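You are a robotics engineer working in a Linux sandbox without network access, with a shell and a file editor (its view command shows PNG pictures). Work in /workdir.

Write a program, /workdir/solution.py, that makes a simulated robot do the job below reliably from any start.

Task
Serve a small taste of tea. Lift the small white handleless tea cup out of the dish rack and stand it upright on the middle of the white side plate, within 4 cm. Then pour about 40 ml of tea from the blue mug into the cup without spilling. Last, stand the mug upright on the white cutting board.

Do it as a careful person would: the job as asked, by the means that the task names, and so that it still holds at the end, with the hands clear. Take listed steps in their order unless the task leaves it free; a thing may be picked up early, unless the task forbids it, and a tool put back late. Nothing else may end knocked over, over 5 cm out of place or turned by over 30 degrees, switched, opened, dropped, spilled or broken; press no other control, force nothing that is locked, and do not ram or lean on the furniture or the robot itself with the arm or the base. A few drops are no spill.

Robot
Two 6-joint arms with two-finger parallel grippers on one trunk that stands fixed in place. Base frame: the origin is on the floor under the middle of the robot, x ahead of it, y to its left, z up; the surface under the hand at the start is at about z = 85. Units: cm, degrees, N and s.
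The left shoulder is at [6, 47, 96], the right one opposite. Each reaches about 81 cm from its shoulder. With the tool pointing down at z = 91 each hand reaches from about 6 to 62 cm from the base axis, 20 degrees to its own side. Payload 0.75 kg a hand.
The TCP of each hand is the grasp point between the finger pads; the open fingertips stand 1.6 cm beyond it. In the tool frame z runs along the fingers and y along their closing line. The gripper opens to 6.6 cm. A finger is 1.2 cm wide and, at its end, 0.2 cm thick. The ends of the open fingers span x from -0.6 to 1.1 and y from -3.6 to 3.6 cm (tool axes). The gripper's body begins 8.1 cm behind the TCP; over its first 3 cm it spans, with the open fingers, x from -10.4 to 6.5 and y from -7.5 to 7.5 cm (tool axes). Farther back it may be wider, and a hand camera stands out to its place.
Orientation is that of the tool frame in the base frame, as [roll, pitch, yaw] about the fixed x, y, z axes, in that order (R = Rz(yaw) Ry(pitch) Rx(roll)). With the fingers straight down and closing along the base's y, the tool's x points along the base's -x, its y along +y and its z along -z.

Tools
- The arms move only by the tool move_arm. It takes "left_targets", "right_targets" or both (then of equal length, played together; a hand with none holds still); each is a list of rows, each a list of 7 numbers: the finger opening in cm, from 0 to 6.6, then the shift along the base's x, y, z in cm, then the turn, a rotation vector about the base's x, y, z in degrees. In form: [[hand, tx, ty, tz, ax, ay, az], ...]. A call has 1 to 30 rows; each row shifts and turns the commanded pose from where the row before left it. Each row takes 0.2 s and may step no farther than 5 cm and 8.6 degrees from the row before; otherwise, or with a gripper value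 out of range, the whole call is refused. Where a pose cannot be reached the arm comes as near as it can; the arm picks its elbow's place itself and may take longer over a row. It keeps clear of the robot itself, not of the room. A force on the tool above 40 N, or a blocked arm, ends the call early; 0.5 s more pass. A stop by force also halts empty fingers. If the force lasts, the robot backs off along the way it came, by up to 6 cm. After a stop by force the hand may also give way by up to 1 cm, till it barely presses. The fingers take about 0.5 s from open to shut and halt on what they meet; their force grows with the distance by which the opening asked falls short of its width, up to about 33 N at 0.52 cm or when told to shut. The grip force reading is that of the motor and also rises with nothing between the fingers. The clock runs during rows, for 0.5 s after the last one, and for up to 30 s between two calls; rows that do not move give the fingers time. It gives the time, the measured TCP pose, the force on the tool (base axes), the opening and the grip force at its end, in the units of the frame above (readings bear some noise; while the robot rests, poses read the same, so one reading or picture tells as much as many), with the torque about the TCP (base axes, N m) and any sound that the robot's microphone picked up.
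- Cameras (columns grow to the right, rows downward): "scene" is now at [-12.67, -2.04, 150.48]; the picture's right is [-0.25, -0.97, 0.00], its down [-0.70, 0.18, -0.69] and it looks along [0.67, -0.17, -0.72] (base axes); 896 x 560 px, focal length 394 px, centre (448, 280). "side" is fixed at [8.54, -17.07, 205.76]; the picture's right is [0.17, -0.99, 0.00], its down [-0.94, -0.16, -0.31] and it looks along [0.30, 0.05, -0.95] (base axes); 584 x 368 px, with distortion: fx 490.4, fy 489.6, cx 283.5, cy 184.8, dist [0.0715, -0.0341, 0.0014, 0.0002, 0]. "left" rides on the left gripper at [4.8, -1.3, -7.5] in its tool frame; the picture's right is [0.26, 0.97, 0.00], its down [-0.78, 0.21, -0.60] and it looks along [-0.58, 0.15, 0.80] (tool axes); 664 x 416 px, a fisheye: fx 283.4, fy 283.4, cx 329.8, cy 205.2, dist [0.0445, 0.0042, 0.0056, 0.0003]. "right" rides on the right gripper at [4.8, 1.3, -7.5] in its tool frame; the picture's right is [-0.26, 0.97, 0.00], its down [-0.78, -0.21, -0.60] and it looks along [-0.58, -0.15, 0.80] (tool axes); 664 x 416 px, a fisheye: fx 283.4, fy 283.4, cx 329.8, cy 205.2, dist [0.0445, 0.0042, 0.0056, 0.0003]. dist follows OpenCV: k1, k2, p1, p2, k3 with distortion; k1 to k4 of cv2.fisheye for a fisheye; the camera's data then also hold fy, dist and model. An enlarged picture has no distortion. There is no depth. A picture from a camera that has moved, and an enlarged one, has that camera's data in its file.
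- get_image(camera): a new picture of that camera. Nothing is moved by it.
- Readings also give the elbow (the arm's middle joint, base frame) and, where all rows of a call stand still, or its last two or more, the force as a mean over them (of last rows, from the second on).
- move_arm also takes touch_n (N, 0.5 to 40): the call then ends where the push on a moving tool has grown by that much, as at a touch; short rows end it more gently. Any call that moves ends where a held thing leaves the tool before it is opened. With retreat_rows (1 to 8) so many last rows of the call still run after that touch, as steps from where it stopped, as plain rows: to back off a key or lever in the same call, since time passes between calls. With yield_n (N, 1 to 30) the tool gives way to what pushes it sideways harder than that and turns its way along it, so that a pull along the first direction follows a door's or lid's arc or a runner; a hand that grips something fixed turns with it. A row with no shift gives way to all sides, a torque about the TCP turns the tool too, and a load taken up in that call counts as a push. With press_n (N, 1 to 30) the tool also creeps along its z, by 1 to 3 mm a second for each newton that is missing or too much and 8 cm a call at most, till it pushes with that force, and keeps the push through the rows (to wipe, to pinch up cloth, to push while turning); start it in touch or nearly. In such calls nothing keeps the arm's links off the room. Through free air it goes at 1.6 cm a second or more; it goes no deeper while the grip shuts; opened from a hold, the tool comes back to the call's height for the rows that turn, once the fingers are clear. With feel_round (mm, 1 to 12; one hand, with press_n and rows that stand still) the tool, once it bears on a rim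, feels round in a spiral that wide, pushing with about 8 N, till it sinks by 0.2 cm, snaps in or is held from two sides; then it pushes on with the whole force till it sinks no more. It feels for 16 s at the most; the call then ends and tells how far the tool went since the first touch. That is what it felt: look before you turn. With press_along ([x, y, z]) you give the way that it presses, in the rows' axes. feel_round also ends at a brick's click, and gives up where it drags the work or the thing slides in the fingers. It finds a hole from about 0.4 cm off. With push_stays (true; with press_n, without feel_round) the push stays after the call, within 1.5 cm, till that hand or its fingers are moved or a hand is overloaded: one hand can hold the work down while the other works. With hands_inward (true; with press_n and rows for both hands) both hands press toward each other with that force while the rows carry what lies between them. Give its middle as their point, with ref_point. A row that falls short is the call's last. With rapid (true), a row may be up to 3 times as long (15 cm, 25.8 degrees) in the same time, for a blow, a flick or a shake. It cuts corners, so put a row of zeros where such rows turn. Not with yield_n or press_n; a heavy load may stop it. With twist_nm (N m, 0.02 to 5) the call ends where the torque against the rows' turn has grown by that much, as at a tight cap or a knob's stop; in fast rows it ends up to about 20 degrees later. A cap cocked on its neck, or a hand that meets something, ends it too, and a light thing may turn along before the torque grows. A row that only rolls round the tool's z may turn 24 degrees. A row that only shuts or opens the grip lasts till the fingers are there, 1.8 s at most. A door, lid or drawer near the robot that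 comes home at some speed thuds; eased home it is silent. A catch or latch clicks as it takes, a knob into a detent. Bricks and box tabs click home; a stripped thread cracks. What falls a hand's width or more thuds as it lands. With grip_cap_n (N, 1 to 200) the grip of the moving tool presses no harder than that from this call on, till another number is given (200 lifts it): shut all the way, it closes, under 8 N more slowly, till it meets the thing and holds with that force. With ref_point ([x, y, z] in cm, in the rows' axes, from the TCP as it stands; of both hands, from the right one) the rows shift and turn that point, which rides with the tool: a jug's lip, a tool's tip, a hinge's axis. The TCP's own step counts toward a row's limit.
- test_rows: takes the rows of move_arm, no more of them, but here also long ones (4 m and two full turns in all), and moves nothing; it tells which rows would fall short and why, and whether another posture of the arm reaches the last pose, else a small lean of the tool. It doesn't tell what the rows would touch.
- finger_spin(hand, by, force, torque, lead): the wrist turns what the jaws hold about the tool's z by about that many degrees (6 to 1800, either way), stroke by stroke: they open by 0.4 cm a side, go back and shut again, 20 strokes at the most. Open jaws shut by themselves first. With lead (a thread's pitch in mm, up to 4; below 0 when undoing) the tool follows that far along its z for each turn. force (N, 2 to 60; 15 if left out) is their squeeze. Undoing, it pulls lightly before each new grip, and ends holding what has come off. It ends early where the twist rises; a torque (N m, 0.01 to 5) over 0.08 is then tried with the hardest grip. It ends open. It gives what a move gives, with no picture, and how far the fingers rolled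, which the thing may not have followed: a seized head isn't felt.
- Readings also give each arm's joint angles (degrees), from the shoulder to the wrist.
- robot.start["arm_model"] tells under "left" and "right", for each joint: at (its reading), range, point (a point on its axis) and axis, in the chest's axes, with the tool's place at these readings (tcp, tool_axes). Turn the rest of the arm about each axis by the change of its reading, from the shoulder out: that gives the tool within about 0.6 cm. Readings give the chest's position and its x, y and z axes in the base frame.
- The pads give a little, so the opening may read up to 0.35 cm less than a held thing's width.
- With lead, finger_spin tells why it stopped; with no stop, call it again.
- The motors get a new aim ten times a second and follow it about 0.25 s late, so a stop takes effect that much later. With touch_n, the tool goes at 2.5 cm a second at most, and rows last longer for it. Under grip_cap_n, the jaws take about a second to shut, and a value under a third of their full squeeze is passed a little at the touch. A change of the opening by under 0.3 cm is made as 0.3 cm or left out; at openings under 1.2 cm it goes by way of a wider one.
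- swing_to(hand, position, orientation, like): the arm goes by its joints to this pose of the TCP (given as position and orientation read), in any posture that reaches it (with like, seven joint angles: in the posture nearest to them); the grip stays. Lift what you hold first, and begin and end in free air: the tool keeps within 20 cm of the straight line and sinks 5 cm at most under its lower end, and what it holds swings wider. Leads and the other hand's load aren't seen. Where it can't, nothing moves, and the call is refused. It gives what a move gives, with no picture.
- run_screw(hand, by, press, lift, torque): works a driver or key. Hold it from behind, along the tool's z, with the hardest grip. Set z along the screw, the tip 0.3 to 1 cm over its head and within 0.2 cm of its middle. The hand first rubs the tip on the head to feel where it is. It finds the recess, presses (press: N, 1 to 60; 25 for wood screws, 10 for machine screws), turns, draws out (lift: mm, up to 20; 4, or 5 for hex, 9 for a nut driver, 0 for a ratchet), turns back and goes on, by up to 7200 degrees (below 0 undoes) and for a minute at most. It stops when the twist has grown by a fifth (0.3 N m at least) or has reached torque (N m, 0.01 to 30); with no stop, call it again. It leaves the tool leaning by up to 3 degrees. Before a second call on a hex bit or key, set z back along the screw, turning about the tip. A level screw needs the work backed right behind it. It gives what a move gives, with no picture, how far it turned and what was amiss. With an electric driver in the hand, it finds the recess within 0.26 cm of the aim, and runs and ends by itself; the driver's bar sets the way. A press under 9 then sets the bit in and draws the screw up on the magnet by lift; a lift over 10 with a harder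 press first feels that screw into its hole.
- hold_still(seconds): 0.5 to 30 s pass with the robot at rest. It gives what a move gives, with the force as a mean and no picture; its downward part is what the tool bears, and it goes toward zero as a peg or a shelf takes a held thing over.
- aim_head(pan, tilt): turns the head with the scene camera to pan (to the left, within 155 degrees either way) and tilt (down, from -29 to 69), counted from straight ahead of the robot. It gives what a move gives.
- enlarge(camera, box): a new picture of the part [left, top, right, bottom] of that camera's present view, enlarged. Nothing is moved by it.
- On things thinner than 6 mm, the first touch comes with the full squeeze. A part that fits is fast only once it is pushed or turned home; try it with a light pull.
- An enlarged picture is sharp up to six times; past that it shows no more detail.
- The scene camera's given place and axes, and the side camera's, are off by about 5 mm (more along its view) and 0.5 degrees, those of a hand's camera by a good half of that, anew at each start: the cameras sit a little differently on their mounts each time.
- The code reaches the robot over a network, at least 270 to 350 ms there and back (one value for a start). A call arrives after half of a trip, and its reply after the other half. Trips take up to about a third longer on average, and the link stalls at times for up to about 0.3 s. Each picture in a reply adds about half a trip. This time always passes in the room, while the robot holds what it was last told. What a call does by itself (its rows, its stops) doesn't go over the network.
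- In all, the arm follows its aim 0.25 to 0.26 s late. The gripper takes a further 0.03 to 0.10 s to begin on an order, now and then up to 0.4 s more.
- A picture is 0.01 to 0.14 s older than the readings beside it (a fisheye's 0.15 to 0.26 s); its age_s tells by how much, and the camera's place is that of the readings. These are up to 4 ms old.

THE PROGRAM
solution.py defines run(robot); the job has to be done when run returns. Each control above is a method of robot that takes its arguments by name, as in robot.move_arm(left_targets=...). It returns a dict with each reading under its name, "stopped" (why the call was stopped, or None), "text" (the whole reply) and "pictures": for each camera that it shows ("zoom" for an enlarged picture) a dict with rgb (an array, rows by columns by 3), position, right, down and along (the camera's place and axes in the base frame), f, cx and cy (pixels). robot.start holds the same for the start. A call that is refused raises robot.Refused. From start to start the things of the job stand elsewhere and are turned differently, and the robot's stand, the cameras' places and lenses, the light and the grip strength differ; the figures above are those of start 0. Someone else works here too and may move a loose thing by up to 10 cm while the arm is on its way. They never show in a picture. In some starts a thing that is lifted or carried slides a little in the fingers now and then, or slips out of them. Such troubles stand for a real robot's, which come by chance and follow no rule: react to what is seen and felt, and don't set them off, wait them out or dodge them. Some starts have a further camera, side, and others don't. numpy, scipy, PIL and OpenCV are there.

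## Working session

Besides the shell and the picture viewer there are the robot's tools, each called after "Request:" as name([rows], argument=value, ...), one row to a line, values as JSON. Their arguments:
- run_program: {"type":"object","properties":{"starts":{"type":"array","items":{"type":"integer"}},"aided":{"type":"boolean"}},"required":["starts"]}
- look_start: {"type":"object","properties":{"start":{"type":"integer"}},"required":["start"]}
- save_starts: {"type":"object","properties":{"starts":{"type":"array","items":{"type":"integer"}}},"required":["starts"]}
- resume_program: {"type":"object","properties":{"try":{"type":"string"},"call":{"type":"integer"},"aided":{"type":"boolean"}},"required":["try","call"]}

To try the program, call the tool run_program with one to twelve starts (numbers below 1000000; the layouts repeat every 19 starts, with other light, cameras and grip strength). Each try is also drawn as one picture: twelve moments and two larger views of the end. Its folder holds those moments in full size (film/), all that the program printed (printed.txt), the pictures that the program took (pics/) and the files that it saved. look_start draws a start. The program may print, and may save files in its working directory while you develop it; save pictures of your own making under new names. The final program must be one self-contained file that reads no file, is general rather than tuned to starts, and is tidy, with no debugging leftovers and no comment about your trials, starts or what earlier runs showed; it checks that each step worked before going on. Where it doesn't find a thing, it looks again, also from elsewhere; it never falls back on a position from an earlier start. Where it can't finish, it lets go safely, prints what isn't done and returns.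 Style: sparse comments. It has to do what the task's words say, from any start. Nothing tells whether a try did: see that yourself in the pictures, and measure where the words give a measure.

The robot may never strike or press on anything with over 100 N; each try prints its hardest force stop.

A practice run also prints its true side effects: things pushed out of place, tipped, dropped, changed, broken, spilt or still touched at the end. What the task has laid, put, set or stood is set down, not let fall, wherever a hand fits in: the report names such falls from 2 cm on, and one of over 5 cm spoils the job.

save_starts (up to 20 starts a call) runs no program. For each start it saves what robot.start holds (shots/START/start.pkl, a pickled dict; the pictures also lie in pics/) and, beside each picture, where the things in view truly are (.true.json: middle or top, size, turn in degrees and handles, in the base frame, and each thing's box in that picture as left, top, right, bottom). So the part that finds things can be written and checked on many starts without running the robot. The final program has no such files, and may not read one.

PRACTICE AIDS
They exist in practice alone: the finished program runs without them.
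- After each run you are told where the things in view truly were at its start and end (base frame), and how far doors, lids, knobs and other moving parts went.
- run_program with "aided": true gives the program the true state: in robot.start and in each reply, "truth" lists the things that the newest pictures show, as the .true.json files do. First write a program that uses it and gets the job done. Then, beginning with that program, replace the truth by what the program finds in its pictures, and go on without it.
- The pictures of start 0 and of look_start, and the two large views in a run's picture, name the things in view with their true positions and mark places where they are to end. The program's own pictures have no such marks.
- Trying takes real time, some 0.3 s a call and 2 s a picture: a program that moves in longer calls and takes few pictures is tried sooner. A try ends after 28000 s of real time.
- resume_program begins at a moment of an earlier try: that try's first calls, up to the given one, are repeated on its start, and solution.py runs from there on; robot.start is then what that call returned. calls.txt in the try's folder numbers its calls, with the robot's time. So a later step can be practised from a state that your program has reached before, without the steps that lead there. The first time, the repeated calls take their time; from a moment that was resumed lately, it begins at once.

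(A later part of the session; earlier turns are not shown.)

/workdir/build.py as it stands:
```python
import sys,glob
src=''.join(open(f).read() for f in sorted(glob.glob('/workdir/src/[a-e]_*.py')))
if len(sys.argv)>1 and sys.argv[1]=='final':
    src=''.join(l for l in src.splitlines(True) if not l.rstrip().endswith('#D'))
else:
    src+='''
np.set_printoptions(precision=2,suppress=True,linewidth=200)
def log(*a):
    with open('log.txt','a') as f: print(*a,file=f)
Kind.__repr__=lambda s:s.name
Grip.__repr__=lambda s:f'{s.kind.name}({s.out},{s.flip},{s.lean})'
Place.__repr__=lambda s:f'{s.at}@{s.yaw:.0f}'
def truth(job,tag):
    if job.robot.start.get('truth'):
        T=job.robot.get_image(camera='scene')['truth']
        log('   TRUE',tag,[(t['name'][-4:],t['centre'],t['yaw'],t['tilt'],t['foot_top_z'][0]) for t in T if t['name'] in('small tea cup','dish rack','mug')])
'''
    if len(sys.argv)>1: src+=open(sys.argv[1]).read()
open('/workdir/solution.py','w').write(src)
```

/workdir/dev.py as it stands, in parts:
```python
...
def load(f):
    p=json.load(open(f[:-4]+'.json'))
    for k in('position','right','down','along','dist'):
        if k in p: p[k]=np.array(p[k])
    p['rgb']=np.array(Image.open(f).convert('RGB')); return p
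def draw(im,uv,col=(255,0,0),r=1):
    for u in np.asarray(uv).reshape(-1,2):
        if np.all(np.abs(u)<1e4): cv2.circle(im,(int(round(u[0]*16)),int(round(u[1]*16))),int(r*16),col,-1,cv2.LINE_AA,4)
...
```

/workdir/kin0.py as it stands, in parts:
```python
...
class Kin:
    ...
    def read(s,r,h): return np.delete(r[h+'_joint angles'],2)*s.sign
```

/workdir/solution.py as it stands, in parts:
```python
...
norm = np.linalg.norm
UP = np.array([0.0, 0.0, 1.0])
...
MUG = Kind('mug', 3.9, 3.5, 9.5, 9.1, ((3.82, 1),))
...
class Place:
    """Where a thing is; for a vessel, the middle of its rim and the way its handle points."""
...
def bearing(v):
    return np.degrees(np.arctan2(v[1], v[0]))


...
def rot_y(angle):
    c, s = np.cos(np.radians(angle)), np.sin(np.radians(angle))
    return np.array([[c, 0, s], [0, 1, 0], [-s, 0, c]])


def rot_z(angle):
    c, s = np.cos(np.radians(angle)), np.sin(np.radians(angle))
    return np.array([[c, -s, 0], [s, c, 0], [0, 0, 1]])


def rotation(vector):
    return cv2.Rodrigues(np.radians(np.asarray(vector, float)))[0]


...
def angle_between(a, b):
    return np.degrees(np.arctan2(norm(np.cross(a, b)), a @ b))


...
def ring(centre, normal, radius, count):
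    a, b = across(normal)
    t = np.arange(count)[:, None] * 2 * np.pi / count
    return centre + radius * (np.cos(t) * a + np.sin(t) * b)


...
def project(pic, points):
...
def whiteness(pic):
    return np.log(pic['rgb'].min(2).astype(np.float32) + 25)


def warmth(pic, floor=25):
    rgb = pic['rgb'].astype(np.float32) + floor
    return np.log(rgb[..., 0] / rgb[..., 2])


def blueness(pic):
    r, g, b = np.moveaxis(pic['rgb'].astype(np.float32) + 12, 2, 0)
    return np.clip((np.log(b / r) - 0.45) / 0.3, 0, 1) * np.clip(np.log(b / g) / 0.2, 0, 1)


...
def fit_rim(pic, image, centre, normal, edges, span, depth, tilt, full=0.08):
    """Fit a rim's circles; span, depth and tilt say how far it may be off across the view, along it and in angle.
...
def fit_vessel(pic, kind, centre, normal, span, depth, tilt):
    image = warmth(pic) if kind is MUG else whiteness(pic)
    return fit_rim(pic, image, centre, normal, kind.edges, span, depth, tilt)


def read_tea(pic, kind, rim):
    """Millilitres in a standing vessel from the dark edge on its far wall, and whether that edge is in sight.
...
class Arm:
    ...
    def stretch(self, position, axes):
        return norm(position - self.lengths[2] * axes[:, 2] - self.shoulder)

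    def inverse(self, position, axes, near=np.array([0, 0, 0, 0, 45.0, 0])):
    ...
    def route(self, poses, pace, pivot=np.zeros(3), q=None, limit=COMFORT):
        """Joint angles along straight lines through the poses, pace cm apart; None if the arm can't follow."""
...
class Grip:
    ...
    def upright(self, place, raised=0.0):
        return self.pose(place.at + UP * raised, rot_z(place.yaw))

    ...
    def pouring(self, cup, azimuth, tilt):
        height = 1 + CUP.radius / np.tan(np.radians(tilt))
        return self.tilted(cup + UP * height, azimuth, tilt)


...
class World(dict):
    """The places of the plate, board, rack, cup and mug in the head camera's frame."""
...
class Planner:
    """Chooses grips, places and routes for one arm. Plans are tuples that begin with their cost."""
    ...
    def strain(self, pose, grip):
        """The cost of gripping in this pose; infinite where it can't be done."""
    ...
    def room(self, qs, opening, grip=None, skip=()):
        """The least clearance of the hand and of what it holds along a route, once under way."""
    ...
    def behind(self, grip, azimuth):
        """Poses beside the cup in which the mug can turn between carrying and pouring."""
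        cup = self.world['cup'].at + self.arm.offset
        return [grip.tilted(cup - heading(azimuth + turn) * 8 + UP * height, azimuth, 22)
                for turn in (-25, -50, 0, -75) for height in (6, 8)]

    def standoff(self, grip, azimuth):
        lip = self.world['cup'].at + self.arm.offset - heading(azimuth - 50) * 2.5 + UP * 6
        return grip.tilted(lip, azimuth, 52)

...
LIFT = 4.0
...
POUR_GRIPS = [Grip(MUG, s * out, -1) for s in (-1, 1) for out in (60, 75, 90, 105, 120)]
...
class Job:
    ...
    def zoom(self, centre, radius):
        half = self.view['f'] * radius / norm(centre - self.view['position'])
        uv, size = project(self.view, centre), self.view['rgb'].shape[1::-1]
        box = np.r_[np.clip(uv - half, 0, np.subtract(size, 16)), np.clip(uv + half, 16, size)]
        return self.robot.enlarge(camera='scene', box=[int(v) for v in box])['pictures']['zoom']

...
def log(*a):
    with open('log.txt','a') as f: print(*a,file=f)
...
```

```bash
cd /workdir && python3 build.py && cat > t.py <<'E'
import pickle,json,numpy as np, solution as S
from solution import *
S.log=lambda *a:None
class R: start=pickle.load(open('shots/12/start.pkl','rb'))
a=Arm(R,'left')
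eye=np.array(json.load(open('runs/022_start12/pics/005_scene.json'))['position']); print(eye)
W=World(plate=Place(np.array([40.25,10,87])),rack=Place(np.array([51,-.75,85])),cup=Place(np.array([40.22,9.55,92.6])),mug=Place(np.array([29.16,-4.08,94.5]),8),board=Place(np.array([35.5,-39,86.1]),100),eye=Place(eye))
P=Planner(W,a)
for g in POUR_GRIPS:
    c=P.strain(g.upright(W['mug']),g)
    if c<np.inf:
        q=a.route([g.upright(W['mug'],LIFT)],4,g.rim,a.inverse(*g.upright(W['mug'])))[-1]
        print(g,c,a.stretch(*g.upright(W['mug'])))
        cup=W['cup'].at; side_on=bearing(eye-cup)%360-85
        for aside in (0,-8,8,-16,16,24,32):
            az=side_on+aside; out=[]
            tilting=[g.pouring(cup+UP,az,t) for t in (60,75,90)]
            for b in P.behind(g,az):
                qs=a.route([b,P.standoff(g,az)],1.6,g.rim,q)
                tp=qs and a.route(tilting,.6,g.rim,qs[-1])
                out.append('noqs' if not qs else 'notp' if not tp else f'{np.abs(np.diff(tp,axis=0)).max():.0f}/{P.room(qs,1,g):.1f}/{P.room(tp,1,skip=("cup","mug")):.1f}')
            print('  ',round(az),out)
E
python3 t.py
```

```text
[-12.36  -0.87 150.66]
mug(60,-1,0.0) 2.313310891600921 56.05658891901659
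   106 ['8/3.0/0.2', '8/3.6/0.2', '8/2.9/0.2', '8/3.6/0.2', '8/1.4/0.2', '8/1.2/0.2', '8/2.7/0.2', '8/3.6/0.2']
   98 ['6/3.2/-0.6', '6/4.0/-0.6', '6/3.0/-0.6', '6/4.0/-0.6', '6/2.9/-0.6', '6/3.4/-0.6', '6/2.7/-0.6', '6/3.8/-0.6']
   114 ['11/2.8/1.0', '11/3.0/1.0', '11/2.9/1.0', '11/3.1/1.0', '11/-0.6/1.0', '11/-0.7/1.0', '11/2.7/1.0', '11/3.1/1.0']
   90 ['5/3.2/-1.7', '5/4.0/-1.7', '5/3.0/-1.7', '5/4.0/-1.7', '5/3.1/-1.7', '5/3.9/-1.7', '5/2.7/-1.7', '5/3.7/-1.7']
   122 ['20/1.2/2.1', '20/1.0/2.1', '20/2.8/2.1', '20/3.0/2.1', '20/-2.4/2.1', '20/-1.7/2.1', '20/2.7/2.1', '20/3.0/2.1']
   130 ['notp', 'notp', 'notp', 'notp', 'notp', 'notp', 'notp', 'notp']
   138 ['notp', 'notp', 'notp', 'notp', 'notp', 'notp', 'notp', 'notp']
mug(75,-1,0.0) 0.9781092811058629 55.45466955315127
   106 ['8/3.1/0.2', '8/3.6/0.2', '8/3.0/0.2', '8/3.6/0.2', '8/1.5/0.2', '8/1.4/0.2', '8/2.7/0.2', '8/3.6/0.2']
   98 ['6/3.2/-0.6', '6/3.9/-0.6', '6/3.0/-0.6', '6/3.9/-0.6', '6/3.1/-0.6', '6/3.4/-0.6', '6/2.7/-0.6', '6/3.8/-0.6']
   114 ['11/3.0/1.0', '11/3.1/1.0', '11/3.0/1.0', '11/3.1/1.0', '11/-0.6/1.0', '11/-0.5/1.0', '11/2.7/1.0', '11/3.1/1.0']
   90 ['5/3.4/-1.7', '5/3.9/-1.7', '5/3.1/-1.7', '5/3.9/-1.7', '5/3.3/-1.7', '5/3.9/-1.7', '5/2.7/-1.7', '5/3.8/-1.7']
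   122 ['20/1.1/2.1', '20/1.0/2.1', '20/2.9/2.1', '20/3.0/2.1', '20/-2.4/2.1', '20/-1.5/2.1', '20/2.7/2.1', '20/3.0/2.1']
   130 ['notp', 'notp', 'notp', 'notp', 'notp', 'notp', 'notp', 'notp']
   138 ['notp', 'notp', 'notp', 'notp', 'notp', 'notp', 'notp', 'notp']
mug(90,-1,0.0) 0.3285947927069788 55.06284460351478
   106 ['8/3.2/0.2', '8/3.6/0.2', '8/3.0/0.2', '8/3.6/0.2', '8/1.4/0.2', '8/1.2/0.2', '8/2.8/0.2', '8/3.6/0.2']
   98 ['6/3.3/-0.6', '6/4.0/-0.6', '6/3.0/-0.6', '6/4.0/-0.6', '6/3.1/-0.6', '6/3.3/-0.6', '6/2.7/-0.6', '6/3.8/-0.6']
   114 ['11/3.0/1.0', '11/3.1/1.0', '11/3.0/1.0', '11/3.1/1.0', '11/-0.6/1.0', '11/-0.7/1.0', '11/2.7/1.0', '11/3.1/1.0']
   90 ['5/3.4/-1.7', '5/4.0/-1.7', '5/3.0/-1.7', '5/4.0/-1.7', '5/3.3/-1.7', '5/4.0/-1.7', '5/2.7/-1.7', '5/3.8/-1.7']
   122 ['20/1.3/2.1', '20/1.1/2.1', '20/2.9/2.1', '20/3.0/2.1', '20/-2.3/2.1', '20/-1.4/2.1', '20/2.7/2.1', '20/3.0/2.1']
   130 ['notp', 'notp', 'notp', 'notp', 'notp', 'notp', 'notp', 'notp']
   138 ['notp', 'notp', 'notp', 'notp', 'notp', 'notp', 'notp', 'notp']
mug(105,-1,0.0) 0.20815994979490865 54.91249098580733
   106 ['8/3.2/0.2', '8/3.6/0.2', '8/3.0/0.2', '8/3.6/0.2', '8/1.4/0.2', '8/1.3/0.2', '8/2.7/0.2', '8/3.6/0.2']
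   98 ['6/3.4/-0.6', '6/3.9/-0.6', '6/3.0/-0.6', '6/3.9/-0.6', '6/3.2/-0.6', '6/3.5/-0.6', '6/2.7/-0.6', '6/3.8/-0.6']
   114 ['11/3.1/1.0', '11/3.0/1.0', '11/3.1/1.0', '11/3.1/1.0', '11/-0.6/1.0', '11/-0.4/1.0', '11/2.7/1.0', '11/3.1/1.0']
   90 ['5/3.5/-1.7', '5/3.9/-1.7', '5/3.0/-1.7', '5/3.9/-1.7', '5/3.4/-1.7', '5/3.9/-1.7', '5/2.7/-1.7', '5/3.8/-1.7']
   122 ['20/1.1/2.1', '20/1.0/2.1', '20/3.0/2.1', '20/3.0/2.1', '20/-2.4/2.1', '20/-1.7/2.1', '20/2.7/2.1', '20/3.0/2.1']
   130 ['notp', 'notp', 'notp', 'notp', 'notp', 'notp', 'notp', 'notp']
   138 ['notp', 'notp', 'notp', 'notp', 'notp', 'notp', 'notp', 'notp']
mug(120,-1,0.0) 0.2579781171887761 55.01583092527994
   106 ['8/3.3/0.2', '8/3.6/0.2', '8/3.1/0.2', '8/3.6/0.2', '8/1.4/0.2', '8/1.3/0.2', '8/2.7/0.2', '8/3.6/0.2']
   98 ['6/3.4/-0.6', '6/3.9/-0.6', '6/3.0/-0.6', '6/3.9/-0.6', '6/3.2/-0.6', '6/3.3/-0.6', '6/2.7/-0.6', '6/3.8/-0.6']
   114 ['11/3.1/1.0', '11/3.1/1.0', '11/3.1/1.0', '11/3.1/1.0', '11/-0.5/1.0', '11/-0.7/1.0', '11/2.7/1.0', '11/3.1/1.0']
   90 ['5/3.5/-1.7', '5/3.9/-1.7', '5/3.1/-1.7', '5/3.9/-1.7', '5/3.3/-1.7', '5/3.9/-1.7', '5/2.7/-1.7', '5/3.8/-1.7']
   122 ['20/1.2/2.1', '20/1.1/2.1', '20/3.0/2.1', '20/3.0/2.1', '20/-2.2/2.1', '20/-1.2/2.1', '20/2.7/2.1', '20/3.0/2.1']
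   130 ['notp', 'notp', 'notp', 'notp', 'notp', 'notp', 'notp', 'notp']
   138 ['notp', 'notp', 'notp', 'notp', 'notp', 'notp', 'notp', 'notp']
```

```bash
cd /workdir && cat dev.py && cat > t.py <<'E'
import numpy as np, cv2, dev, json
from solution import *
from PIL import Image
ims=[]
for f in ['runs/022_start12/pics/005_scene','runs/022_start15/pics/011_right','runs/022_start12/pics/011_right']:
    try: pic=json.load(open(f+'.json'))
    except Exception as e: print(e); continue
    im=np.array(Image.open(f+'.png').convert('RGB')); S=3
    im=cv2.resize(im,None,fx=S,fy=S,interpolation=cv2.INTER_CUBIC)
    if 'scene' in f:
        for y in (19.25,-20.75):
            for x1,c in ((51,(255,0,0)),(54,(0,255,0))):
                uv=project(pic,np.array([[51,y,85],[x1,y,127]]))*S+1
                cv2.polylines(im,[uv.astype(np.int32)],False,c,1)
        im=im[50:950,700:1900]
        Image.fromarray(im).save('pics/m.png')
E
ls runs/022_start12/pics | head -24; python3 t.py; python3 -c "
from PIL import Image
im=Image.open('shots/12/pics/000_side.png'); im.resize((1752,1104),Image.BICUBIC).save('pics/m2.png')"
```

```text
import json, numpy as np, cv2
from PIL import Image
def load(f):
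    p=json.load(open(f[:-4]+'.json'))
    for k in('position','right','down','along','dist'):
        if k in p: p[k]=np.array(p[k])
    p['rgb']=np.array(Image.open(f).convert('RGB')); return p
def draw(im,uv,col=(255,0,0),r=1):
    for u in np.asarray(uv).reshape(-1,2):
        if np.all(np.abs(u)<1e4): cv2.circle(im,(int(round(u[0]*16)),int(round(u[1]*16))),int(r*16),col,-1,cv2.LINE_AA,4)
def plot(curves,xr,yr,size=(880,420),xs=.5):
    im=np.full((size[1],size[0],3),255,np.uint8)
    X=lambda x:((np.asarray(x)-xr[0])/(xr[1]-xr[0])*size[0]); Y=lambda y:((yr[1]-np.asarray(y))/(yr[1]-yr[0])*size[1])
    for x in np.arange(np.ceil(xr[0]/xs)*xs,xr[1],xs): cv2.line(im,(int(X(x)),0),(int(X(x)),size[1]),(220,220,220)); cv2.putText(im,f'{x:g}',(int(X(x))+2,size[1]-4),0,.4,(0,0,0))
    for y in np.linspace(*yr,5)[1:-1]: cv2.line(im,(0,int(Y(y))),(size[0],int(Y(y))),(220,220,220)); cv2.putText(im,f'{y:.2g}',(2,int(Y(y))-2),0,.4,(0,0,0))
    cols=[(0,0,0),(255,0,0),(0,160,0),(0,0,255),(255,140,0),(160,0,160),(0,170,170),(130,130,0),(130,130,130),(255,100,200)]
    for k,(x,y) in enumerate(curves):
        ok=np.isfinite(y); cv2.polylines(im,[np.c_[X(x)[ok],Y(y)[ok]].astype(np.int32)],False,cols[k%10],1,cv2.LINE_AA)
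    return im
000_left.json
000_left.png
000_right.json
000_right.png
000_scene.json
000_scene.png
000_side.json
000_side.png
005_scene.json
005_scene.png
006_zoom.json
006_zoom.png
007_zoom.json
007_zoom.png
008_zoom.json
008_zoom.png
011_right.json
011_right.png
021_scene.json
021_scene.png
023_scene.json
023_scene.png
027_scene.json
027_scene.png
```

View /workdir/pics/m.png

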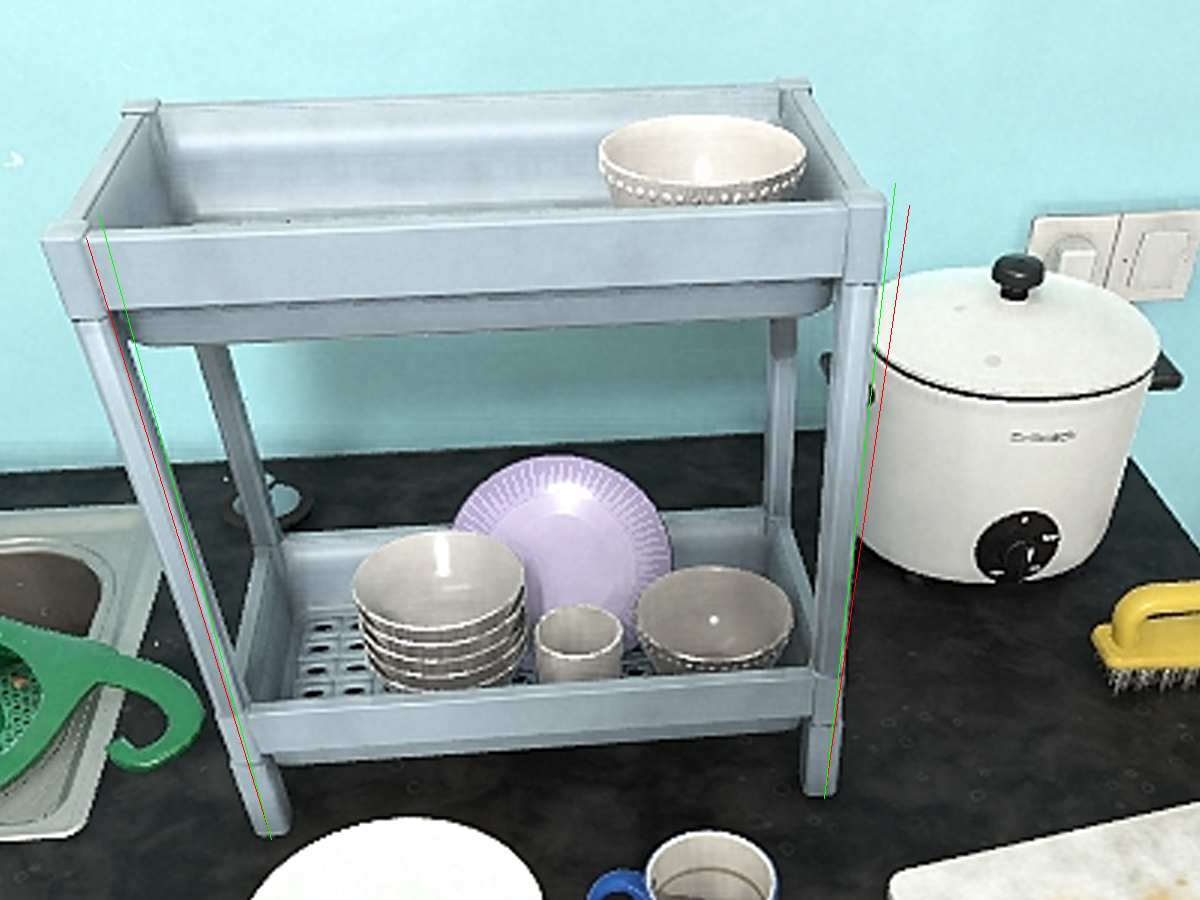

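```bash
cd /workdir && cat > t.py <<'E'
import numpy as np, cv2, dev, json
import solution as S
from solution import *
from PIL import Image
ims=[]
for f in ['runs/022_start15/pics/006_zoom.png','runs/022_start15/pics/062_zoom.png']:
    pic=dev.load(f)
    rim,n,q=fit_vessel(pic,MUG,np.array([40.5,-5,94.5]),UP,1.5,.3,1)
    print(rim,q,read_tea(pic,MUG,rim))
    im=pic['rgb'].copy()
    dev.draw(im,project(pic,ring(rim,n,3.82,60)),(255,0,0),1.5)
    w=warmth(pic); w=np.clip(128+w*300,0,255).astype(np.uint8)
    ims.append(np.hstack([im,np.dstack([w]*3)]))
Image.fromarray(np.vstack(ims)).resize((1400,1400)).save('pics/m.png')
E
python3 t.py; grep "tea" runs/022_start15/log.txt
```

```text
[40.41 -5.19 94.36] 0.7333333333333333 (np.float64(82.3568514138562), True)
[40.1  -5.19 94.27] 0.5916666666666667 (np.float64(99.67488091676995), True)
   mug [40.28 -5.18 94.5 ]@-180 tea 82.4 True
   mug [39.88 -5.17 94.5 ]@-180 tea 99.7 True
   mug [40.29 -5.24 94.5 ]@-180 tea 81.2 True
   mug [40.28 -5.24 94.5 ]@-180 tea 82.4 True
   mug [40.29 -5.25 94.5 ]@-180 tea 81.2 True
   mug [40.29 -5.25 94.5 ]@-180 tea 81.2 True
   mug [40.28 -5.25 94.5 ]@-180 tea 82.4 True
   mug [40.28 -5.25 94.5 ]@-180 tea 81.2 True
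   mug [40.29 -5.25 94.5 ]@-180 tea 81.2 True
   mug [40.29 -5.24 94.5 ]@-180 tea 81.2 True
```

View /workdir/pics/m.png

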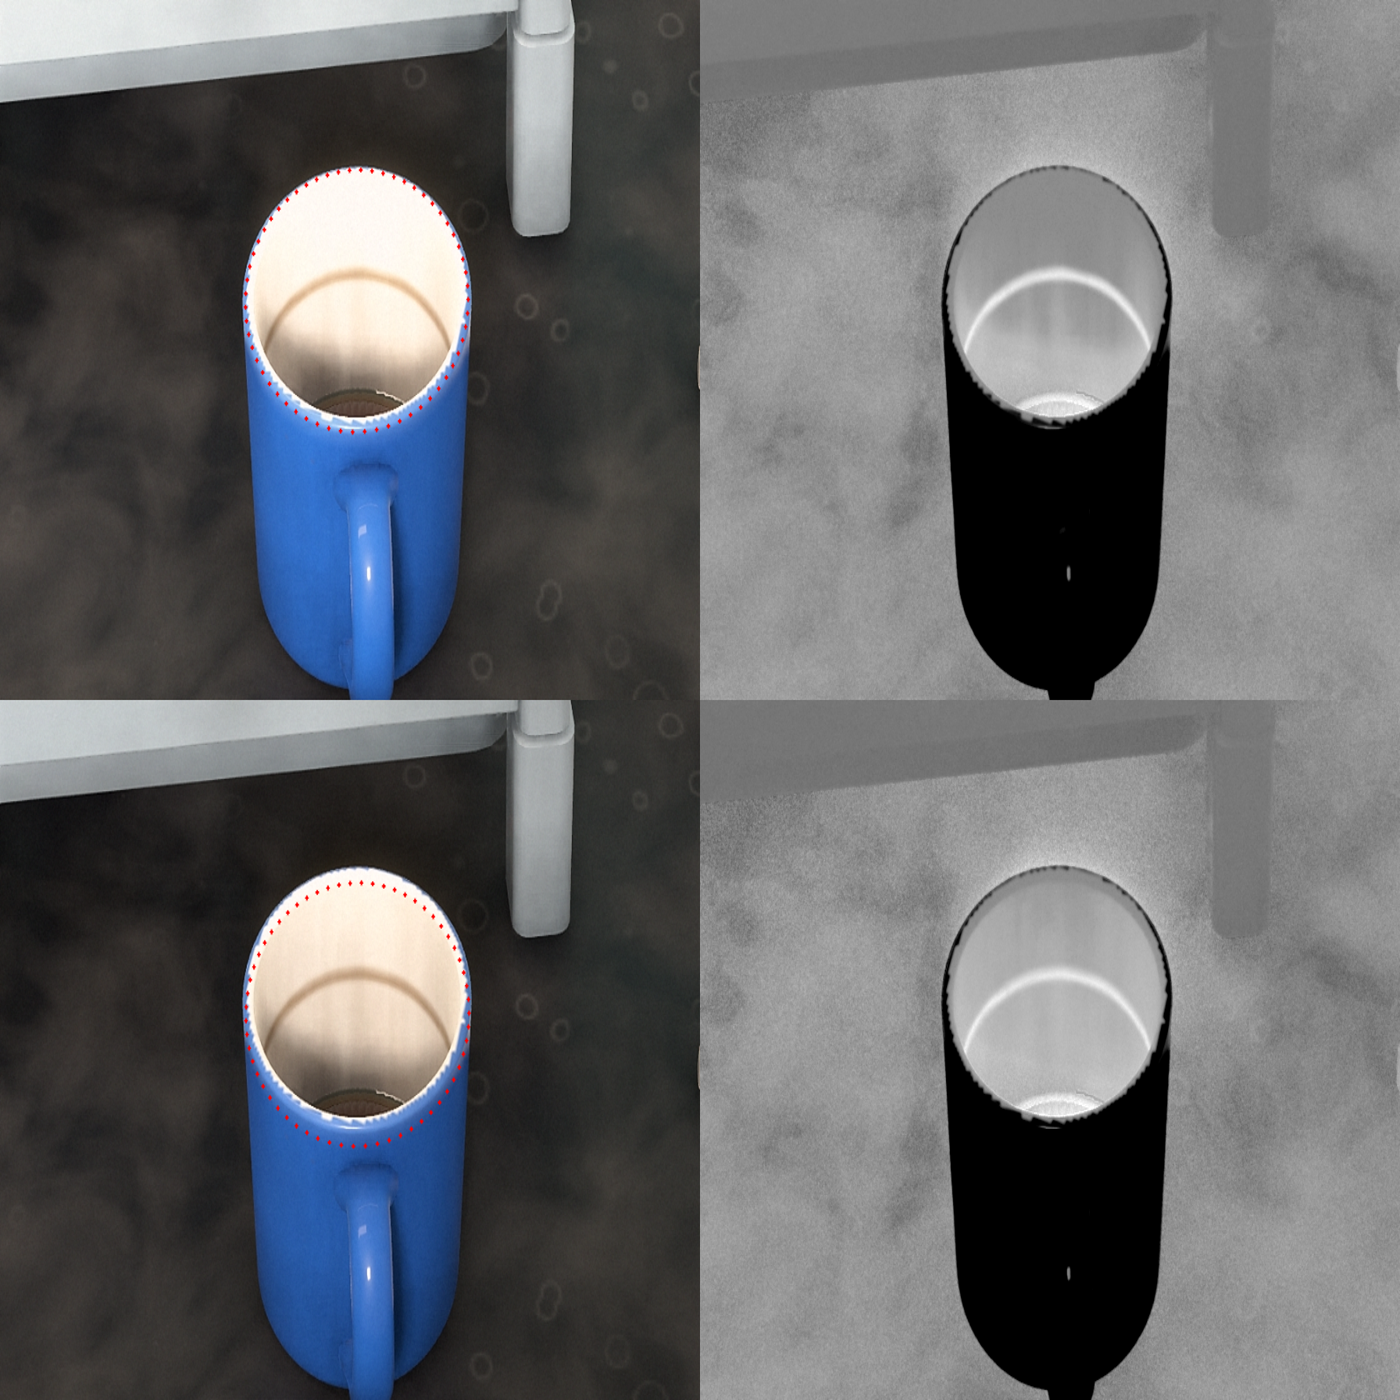

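```bash
cd /workdir && cat > tv4.py <<'E'
import numpy as np, cv2, dev, json, glob, sys
import solution as S
from solution import *
from multiprocessing import Pool
def variants(pic):
    w,h=warmth(pic),whiteness(pic)
    return {'w.08':(w,.08),'w.25':(w,.25),'w+.3h .25':(w+.3*h,.25),'w+.5h .4':(w+.5*h,.4)}
def job(f):
    pic=dev.load(f)
    d=pic['along']; eye=pic['position']
    H,W=pic['rgb'].shape[:2]
    ray=pic['along']+pic['right']*(W/2-pic['cx'])/pic['f']+pic['down']*(H/2-pic['cy'])/pic['f']
    c=eye+ray*(92.5-eye[2])/ray[2]
    if blueness(pic).mean()<0.06 or not 6<W/2/pic['f']*norm(c-eye)<9: return None
    c[2]=94.5
    if c[1]<-27: c=eye+ray*(93.6-eye[2])/ray[2]; c[2]=95.6
    out={}
    rng=np.random.default_rng(0)
    for k,(im,full) in variants(pic).items():
        r=[]
        for j in range(3):
            rim,n,q=fit_rim(pic,im,c+rng.uniform(-.4,.4,3)*[1,1,0],UP,MUG.edges,1.5,.3,1,full)
            t,seen=read_tea(pic,MUG,rim); r.append((t if seen else -t,q))
        out[k]=r
    return f,out
fs=sorted(glob.glob('runs/012*/pics/*zoom.png')+glob.glob('runs/02[02]*/pics/*zoom.png'))
with Pool(4) as p: res=[r for r in p.map(job,fs) if r]
last=None;n=0
for f,out in res:
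    d=f.split('/')[1]; n=n+1 if d==last else 0; last=d
    if n<4: print(f[5:-9].replace('/pics',''),' | '.join(' '.join(f'{t:.0f}' for t,q in r)+f' q{min(q for t,q in r):.2f}' for r in out.values()))
E
nproc; python3 tv4.py
```

```text
2
```

```bash
cd /workdir && cat runs/022_start15/pics/006_zoom.json; echo; python3 - <<'E'
import dev,numpy as np
from solution import *
pic=dev.load('runs/022_start15/pics/006_zoom.png'); print(pic['rgb'].shape, blueness(pic).mean())
E
```

```text
{"position": [-12.36, -0.89, 150.65], "right": [-0.106, -0.9944, 0.0], "down": [-0.7032, 0.075, -0.707], "along": [0.703, -0.075, -0.7072], "f": 2879.5, "cx": 505.3, "cy": 148.4, "age_s": 0.073}
(560, 896, 3) 0.10948484
```

```bash
cd /workdir && sed -i 's|not 6<W/2/|not 6<H/2/|; s/Pool(4)/Pool(2)/' tv4.py && time python3 tv4.py
```

```text
012_start0/004 80 80 80 q0.66 | 73 73 73 q0.87 | 73 73 73 q0.89 | 73 73 73 q0.89
012_start1/004 65 71 71 q0.70 | 65 65 65 q0.78 | 64 64 64 q0.88 | 64 64 64 q0.90
012_start10/004 80 80 -86 q0.63 | -86 -86 -86 q0.87 | -86 -86 -86 q0.83 | -86 -86 -86 q0.89
012_start11/006 69 69 69 q0.78 | 62 62 62 q0.88 | 62 62 60 q0.88 | 60 60 60 q0.88
012_start2/004 -85 -84 -84 q0.60 | -85 -85 -84 q0.88 | -85 -85 -85 q0.90 | -85 -85 -85 q0.92
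012_start3/004 81 82 81 q0.67 | -83 -83 81 q0.58 | -83 81 -83 q0.73 | -83 -83 -83 q0.89
012_start4/004 69 191 71 q0.24 | 62 62 190 q0.22 | 80 80 60 q0.26 | 60 60 60 q0.89
012_start5/004 75 75 75 q0.87 | 75 75 75 q0.85 | 75 75 75 q0.92 | 75 75 75 q0.90
012_start6/004 82 82 82 q0.68 | 75 78 82 q0.62 | 75 81 75 q0.72 | 74 74 74 q0.79
012_start7/004 -80 -63 74 q0.28 | -82 -82 -78 q0.15 | -77 -78 -82 q0.17 | -82 -82 -82 q0.94
012_start8/006 69 74 69 q0.69 | 69 69 69 q0.88 | 67 67 67 q0.92 | 67 67 67 q0.93
012_start9/004 77 -83 77 q0.66 | -83 -83 -83 q0.84 | -83 -83 -83 q0.90 | -83 -83 -83 q0.89
020_start0/006 72 72 72 q0.88 | 72 72 72 q0.89 | 72 72 72 q0.91 | 72 72 72 q0.92
020_start0/047 73 72 73 q0.90 | 73 73 72 q0.90 | 72 73 72 q0.91 | 72 72 72 q0.92
020_start0/083 73 73 73 q0.88 | 73 73 73 q0.88 | 72 72 72 q0.92 | 72 72 72 q0.93
020_start4/006 60 62 60 q0.60 | 60 60 62 q0.47 | 59 60 59 q0.59 | 58 59 59 q0.54
020_start4/045 60 60 60 q0.67 | 60 59 60 q0.59 | 60 60 59 q0.71 | 59 59 59 q0.63
020_start4/046 -9 -9 -9 q0.15 | -9 -9 -9 q0.12 | -9 -9 -9 q0.12 | -9 -9 -9 q0.12
020_start4/081 60 60 59 q0.61 | 60 60 60 q0.56 | 60 60 58 q0.60 | 59 58 58 q0.57
022_start0/006 72 72 73 q0.90 | 72 72 72 q0.91 | 72 72 72 q0.92 | 72 72 72 q0.92
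022_start0/044 73 73 73 q0.89 | 73 73 73 q0.89 | 73 73 73 q0.92 | 73 73 73 q0.93
022_start0/080 72 73 72 q0.89 | 72 72 73 q0.89 | 72 72 72 q0.93 | 72 72 72 q0.92
022_start0/099 -25 -24 -25 q0.12 | -26 -25 -25 q0.07 | -24 -24 -25 q0.09 | -24 -25 -24 q0.08
022_start12/006 63 63 62 q0.91 | 63 63 63 q0.89 | 62 62 62 q0.93 | 62 62 62 q0.93
022_start12/046 62 62 62 q0.88 | 62 62 62 q0.88 | 62 62 62 q0.94 | 60 60 60 q0.95
022_start12/081 62 62 62 q0.89 | 62 62 62 q0.89 | 62 62 62 q0.93 | 60 62 60 q0.93
022_start12/119 62 62 62 q0.87 | 62 62 62 q0.87 | 62 62 62 q0.93 | 62 62 62 q0.93
022_start15/006 82 82 82 q0.72 | 75 75 75 q0.79 | 74 74 74 q0.88 | 73 74 74 q0.87
022_start15/062 81 82 81 q0.66 | 75 75 75 q0.80 | 74 74 74 q0.88 | 73 73 73 q0.89
022_start15/120 99 82 81 q0.62 | 74 74 74 q0.81 | 73 74 73 q0.87 | 73 73 73 q0.90
022_start15/157 81 82 82 q0.62 | 74 74 75 q0.81 | 74 74 74 q0.87 | 73 73 73 q0.89
022_start2/006 -85 -85 -85 q0.93 | -85 -85 -85 q0.93 | -85 -85 -85 q0.93 | -85 -85 -85 q0.93
022_start2/047 -85 -85 -85 q0.92 | -85 -85 -85 q0.92 | -85 -85 -85 q0.94 | -85 -85 -85 q0.94
022_start2/085 69 69 69 q0.93 | 69 69 69 q0.94 | 69 69 69 q0.95 | 69 69 69 q0.93
022_start2/105 -47 -46 -46 q0.13 | -47 -47 -46 q0.08 | -46 -46 -47 q0.08 | -47 -46 -46 q0.09
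022_start8/007 69 69 69 q0.88 | 69 69 69 q0.83 | 67 67 67 q0.88 | 67 67 67 q0.83
022_start8/050 69 69 69 q0.88 | 67 69 69 q0.87 | 67 67 67 q0.89 | 67 67 67 q0.88
022_start8/051 -9 -9 -9 q0.17 | -9 -9 -9 q0.02 | -9 -9 -9 q0.14 | -9 -9 -9 q0.00
022_start8/085 69 69 69 q0.88 | 67 69 69 q0.86 | 67 67 67 q0.88 | 67 67 67 q0.88
022_start9/006 -83 -83 -83 q0.93 | -83 -83 -83 q0.92 | -83 -83 -83 q0.94 | -83 -83 -83 q0.93
022_start9/047 -83 -83 -83 q0.93 | -83 -83 -83 q0.93 | -83 -83 -83 q0.93 | -83 -83 -83 q0.93
022_start9/083 67 67 67 q0.93 | 67 67 67 q0.94 | 67 67 67 q0.95 | 67 67 67 q0.93
022_start9/099 -55 -55 -55 q0.10 | -79 -79 -56 q0.08 | -57 -57 -57 q0.09 | -57 -57 -57 q0.09
real	0m31.194s
user	0m56.544s
sys	0m2.889s
```

```bash
cd /workdir && grep -A22 "pour plan [0-9]" runs/022_start8/log.txt | cut -c1-170 | tail -12; grep -B1 -A12 "by arm" runs/022_start8/log.txt | cut -c1-170 | head -50; sed -n 95,125p runs/022_start8/calls.txt | cut -c1-150
```

```text
   board 0.83 [ 48.  -40.   86.1]@90
   rack 0.64 [52.25 -0.5  85.  ]@0
   examine cup [35.17 24.31 92.6 ] [35.03 24.26 92.73] 0.73
left at [ 38.27  20.1  101.96] miss [-0.05  0.03 -0.08] corr 0 q [-29 -12 131 -81  24   5] gap 0.39 t 163.3
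   examine cup [35.14 24.32 92.6 ] [35.14 24.33 92.59] 0.61
   held [ 0.31  0.11 -0.08] [ -1.76   2.24 -57.23] 0.54 0.39 tilt read 59.9 hand 62.2
   by arm [ 0.77 -1.68  7.31] by hand cam [ 1.6  -0.23  8.32] 0.38
   by head [1.22 0.03 7.82] tilt 62.0 az 124.5 0.57
   by head [1.22 0.03 7.82] tilt 62.0 az 124.5 0.57
   by head [1.22 0.03 7.82] tilt 62.0 az 124.5 0.58
lip miss [-0.29 -1.43 -1.6 ] tilt 62.0
left at [ 37.91  18.87 100.52] miss [ 0.01 -0.17 -0.24] corr 0 q [-31 -10 132 -91  22  14] gap 0.39 t 166.9
   held [ 0.31  0.11 -0.08] [ -1.76   2.24 -57.23] 0.54 0.39 tilt read 59.9 hand 62.2
   by arm [ 0.77 -1.68  7.31] by hand cam [ 1.6  -0.23  8.32] 0.38
   by head [1.22 0.03 7.82] tilt 62.0 az 124.5 0.57
   by head [1.22 0.03 7.82] tilt 62.0 az 124.5 0.57
   by head [1.22 0.03 7.82] tilt 62.0 az 124.5 0.58
lip miss [-0.29 -1.43 -1.6 ] tilt 62.0
left at [ 37.91  18.87 100.52] miss [ 0.01 -0.17 -0.24] corr 0 q [-31 -10 132 -91  22  14] gap 0.39 t 166.9
   examine cup [35.13 24.32 92.6 ] [35.02 24.26 92.75] 0.46
   held [ 0.41  0.14 -0.03] [ -1.64   2.   -57.24] 0.53 0.39 tilt read 60.3 hand 62.3
   by arm [ 0.33 -3.01  5.79] by hand cam [ 1.06 -1.31  6.29] 0.28
   by head [ 0.68 -1.27  6.19] tilt 61.9 az 124.1 0.53
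   by head [ 0.7  -1.26  6.17] tilt 61.8 az 124.0 0.53
   by head [ 0.65 -1.28  6.23] tilt 61.9 az 124.2 0.57
lip miss [ 0.19 -0.2   0.11] tilt 61.9
   examine cup [35.15 24.33 92.6 ] [34.8  24.67 92.67] 0.47
   cup holds 17.0 True
DOSE tea 68.5 wanted 31.2 peak 80.2 tilt 61.9 poured 17.0 total 17.0 lag 3.0
left at [ 37.7   19.06 100.37] miss [-0.04  0.02 -0.09] corr 0 q [-32 -10 133 -91  21  14] gap 0.35 t 178.4
   examine cup [34.86 24.7  92.6 ] [34.81 24.67 92.66] 0.49
   held [ 0.42  0.04 -0.04] [ -1.76   2.09 -57.23] 0.53 0.35 tilt read 60.1 hand 62.2
   by arm [ 0.41 -3.24  5.74] by hand cam [ 1.1  -1.59  6.77] 0.38
   by head [ 0.85 -1.45  6.14] tilt 61.6 az 124.5 0.56
   by head [ 0.84 -1.45  6.16] tilt 61.7 az 124.5 0.55
   by head [ 0.85 -1.45  6.15] tilt 61.7 az 124.6 0.56
lip miss [0.15 0.04 0.02] tilt 61.6
   examine cup [34.86 24.7  92.6 ] [34.75 24.65 92.73] 0.49
   cup holds 43.6 True
DOSE tea 51.5 wanted 23.0 peak 84.8 tilt 61.6 poured 26.6 total 43.6 lag 2.1
left at [40.63 10.7  99.52] miss [-0.36  0.14 -0.23] corr 0 q [-44  14  86  -5  58 -76] gap 0.35 t 191.8
carry mug(-120,-1,0.0) 21.6 [30.42  0.   94.5 ]@-47
left at [26.73 -0.43 94.23] miss [0.11 0.14 0.01] corr 0 q [-66  35  61  -1  85  11] gap 0.35 t 199.3
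   plate 0.91 [34.75 23.75 87.  ]@0
   board 0.83 [ 48.  -40.   86.1]@90
95 178.7 s enlarge
96 179.4 s get_image
97 180.0 s enlarge
98 184.6 s move_arm
99 187.9 s move_arm
100 188.3 s enlarge
101 191.8 s move_arm
102 199.3 s move_arm
103 199.7 s get_image
104 200.3 s get_image
105 201.8 s move_arm
106 203.1 s move_arm
107 204.3 s move_arm
108 205.6 s move_arm
109 206.8 s move_arm
110 208.1 s move_arm
111 209.4 s move_arm
112 210.7 s move_arm
113 212.0 s move_arm
114 213.2 s move_arm
115 214.5 s move_arm
116 215.9 s move_arm
117 217.6 s move_arm
118 219.9 s move_arm
119 225.1 s move_arm
120 226.4 s aim_head
121 226.8 s get_image
122 227.5 s enlarge
123 228.1 s enlarge
124 238.7 s move_arm
125 239.0 s get_image
```

```bash
cd /workdir && for r in 020_start4 022_start0 022_start2 022_start9; do echo $r; grep -B8 "DOSE" runs/$r/log.txt | grep -v "by head\|held\|holds" | cut -c1-140; done; ls runs/022_start8/pics | grep png | tr '\n' ' '
```

```text
020_start4
022_start0
   by arm [-0.21 -1.41  6.57] by hand cam [ 0.47 -2.05  7.63] 0.33
lip miss [ 0.29  0.17 -0.49] tilt 60.7
   examine cup [35.16  8.25 92.6 ] [35.3   8.28 92.44] 0.44
DOSE tea 73.1 wanted 31.2 peak 79.3 tilt 60.7 poured 24.4 total 24.4 lag 1.4
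--
   by arm [-0.07 -1.39  6.25] by hand cam [ 0.56 -2.12  7.53] 0.28
lip miss [ 0.18  0.06 -0.37] tilt 60.5
   examine cup [35.17  8.25 92.6 ] [35.34  8.29 92.39] 0.47
DOSE tea 48.7 wanted 15.6 peak 82.1 tilt 60.5 poured 17.0 total 41.4 lag 1.1
022_start2
   by arm [ 1.32 -1.7   6.3 ] by hand cam [ 0.63 -1.82  6.3 ] 0.39
lip miss [-0.12 -0.01  0.01] tilt 60.3
   examine cup [37.66 10.77 92.6 ] [37.76 10.79 92.47] 0.52
DOSE tea 68.5 wanted 31.2 peak 80.2 tilt 60.3 poured 26.6 total 26.6 lag 1.0
--
   by arm [ 1.15 -1.85  6.01] by hand cam [ 0.31 -2.12  6.76] 0.3
lip miss [0.21 0.15 0.12] tilt 60.2
   examine cup [37.66 10.77 92.6 ] [37.73 10.78 92.52] 0.46
DOSE tea 41.9 wanted 13.4 peak 82.5 tilt 60.2 poured 12.6 total 39.2 lag 1.2
022_start9
   by arm [ 0.72 -1.85  6.16] by hand cam [ 0.9  -1.94  6.68] 0.33
lip miss [-0.17  0.06 -0.08] tilt 60.7
   examine cup [38.33 14.65 92.6 ] [38.37 14.67 92.53] 0.48
DOSE tea 67.3 wanted 31.2 peak 80.4 tilt 60.7 poured 31.0 total 31.0 lag 0.0
--
   by arm [ 0.47 -1.88  6.25] by hand cam [ 0.72 -1.86  6.42] 0.36
lip miss [-0.02  0.07 -0.02] tilt 61.0
   examine cup [38.32 14.65 92.6 ] [38.24 15.07 92.46] 0.49
DOSE tea 36.3 wanted 9.0 peak 81.6 tilt 61.0 poured 9.6 total 40.6 lag -0.1
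000_left.png 000_right.png 000_scene.png 000_side.png 006_scene.png 007_zoom.png 008_zoom.png 009_zoom.png 012_right.png 025_scene.png 027_scene.png 031_scene.png 049_scene.png 050_zoom.png 051_zoom.png 054_left.png 061_left.png 064_scene.png 065_left.png 084_scene.png 085_zoom.png 086_zoom.png 089_left.png 097_left.png 101_scene.png 102_zoom.png 104_zoom.png 105_left.png 106_zoom.png 108_zoom.png 109_left.png 110_zoom.png 114_zoom.png 116_zoom.png 117_left.png 118_zoom.png 122_zoom.png 126_scene.png 127_left.png 146_scene.png 147_zoom.png 148_zoom.png 151_right.png 157_right.png 162_scene.png 163_right.png 181_scene.png 182_zoom.png 183_zoom.png grep: runs/020_start4/log.txt: No such file or directory
```

```bash
cd /workdir && cat > tv5.py <<'E'
import numpy as np, cv2, dev, json, glob, re, sys
from solution import *
from PIL import Image
num=lambda s:np.array([float(x) for x in re.findall(r'-?\d+\.?\d*',s)])
rng=np.random.default_rng(0); ims=[]
for run in sys.argv[1:]:
    L=open(f'runs/{run}/log.txt').read().splitlines()
    heads=[];cup=None
    for i,l in enumerate(L):
        if 'examine cup' in l: cup=num(l)[:3]
        if 'by head' in l and 'by arm' in L[i-1]: v=num(l); heads.append((cup+v[:3],rot_z(v[4])@rot_y(v[3])@UP))
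    fs=sorted(glob.glob(f'runs/{run}/pics/*.png'))
    zs=[(a,b) for a,b,c in zip(fs[1:],fs[2:],fs) if a.endswith('left.png') and b.endswith('zoom.png') and c.endswith('zoom.png')]
    for (a,z),(c,n) in zip(zs,heads):
        pic=dev.load(z); w,h=warmth(pic),whiteness(pic); line=[]; im=pic['rgb'].copy()
        for (img,full),col in zip(((w,.08),(w+.5*h,.4),(w+.5*h,.2)),((255,0,0),(0,255,0),(0,0,0))):
            r=[fit_rim(pic,img,c+rng.uniform(-.6,.6,3),rotation(rng.uniform(-3,3,3))@n,MUG.edges,2,.7,5,full) for _ in range(4)]
            line.append(' '.join(f'{angle_between(f[1],UP):.1f}' for f in r)+f' dz{np.mean([f[0][2]-c[2] for f in r]):.2f} q{min(f[2] for f in r):.2f}')
            dev.draw(im,project(pic,ring(r[0][0],r[0][1],3.82,50)),col,1.2)
        print(run,' | '.join(line))
    ims.append(im[:,150:750])
Image.fromarray(np.vstack([np.hstack(ims[:2]),np.hstack(ims[2:4])])).save('pics/m.png')
E
python3 tv5.py 022_start0 022_start2 022_start8 022_start9
```

```text
022_start0 60.9 60.9 60.9 60.9 dz0.10 q0.55 | 60.8 60.7 60.8 60.7 dz0.27 q0.57 | 60.9 60.8 60.8 60.8 dz0.32 q0.58
022_start0 60.5 60.5 58.8 59.2 dz-0.02 q0.38 | 60.7 60.3 60.7 60.7 dz0.60 q0.55 | 60.7 60.3 60.5 60.6 dz0.38 q0.55
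022_start0 59.6 60.7 60.7 60.8 dz0.00 q0.47 | 60.5 60.6 60.5 60.7 dz0.01 q0.55 | 60.9 60.6 60.9 60.6 dz0.27 q0.55
022_start0 60.6 60.6 60.6 58.8 dz0.13 q0.38 | 60.6 60.3 60.3 60.6 dz0.26 q0.56 | 60.6 60.3 60.6 60.6 dz0.38 q0.58
022_start2 60.8 59.4 59.4 60.9 dz-0.00 q0.49 | 60.3 60.4 60.2 60.2 dz0.10 q0.51 | 60.4 60.5 60.7 60.7 dz0.32 q0.57
022_start2 60.4 60.6 60.5 60.3 dz0.23 q0.56 | 60.1 60.2 60.2 60.3 dz0.03 q0.52 | 60.5 60.1 60.3 60.1 dz0.12 q0.55
022_start2 60.3 60.4 60.2 60.2 dz0.13 q0.60 | 59.7 60.2 60.0 60.2 dz0.17 q0.50 | 60.1 60.0 60.0 59.9 dz0.07 q0.56
022_start8 60.1 62.1 62.1 62.1 dz0.18 q0.42 | 61.8 61.8 61.6 61.7 dz0.17 q0.58 | 61.8 61.7 61.9 61.7 dz0.24 q0.58
022_start8 61.9 62.2 62.2 62.1 dz0.46 q0.57 | 61.7 61.7 61.8 61.7 dz0.26 q0.48 | 61.7 61.6 61.7 61.7 dz-0.01 q0.53
022_start8 61.7 61.5 61.7 61.7 dz-0.01 q0.55 | 61.3 61.3 61.6 61.5 dz0.19 q0.48 | 61.4 61.4 61.5 61.4 dz0.09 q0.51
022_start9 60.2 60.1 60.3 60.2 dz0.11 q0.57 | 60.2 60.1 60.0 59.6 dz0.21 q0.51 | 60.0 60.1 60.3 60.0 dz0.23 q0.54
022_start9 60.8 60.8 60.7 60.9 dz0.29 q0.56 | 60.4 60.5 60.4 60.4 dz0.17 q0.50 | 60.5 60.4 60.6 60.5 dz0.07 q0.53
022_start9 61.0 60.9 61.0 61.0 dz-0.03 q0.58 | 60.8 60.6 60.8 60.8 dz0.11 q0.49 | 60.7 60.8 61.0 60.9 dz0.20 q0.53
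```

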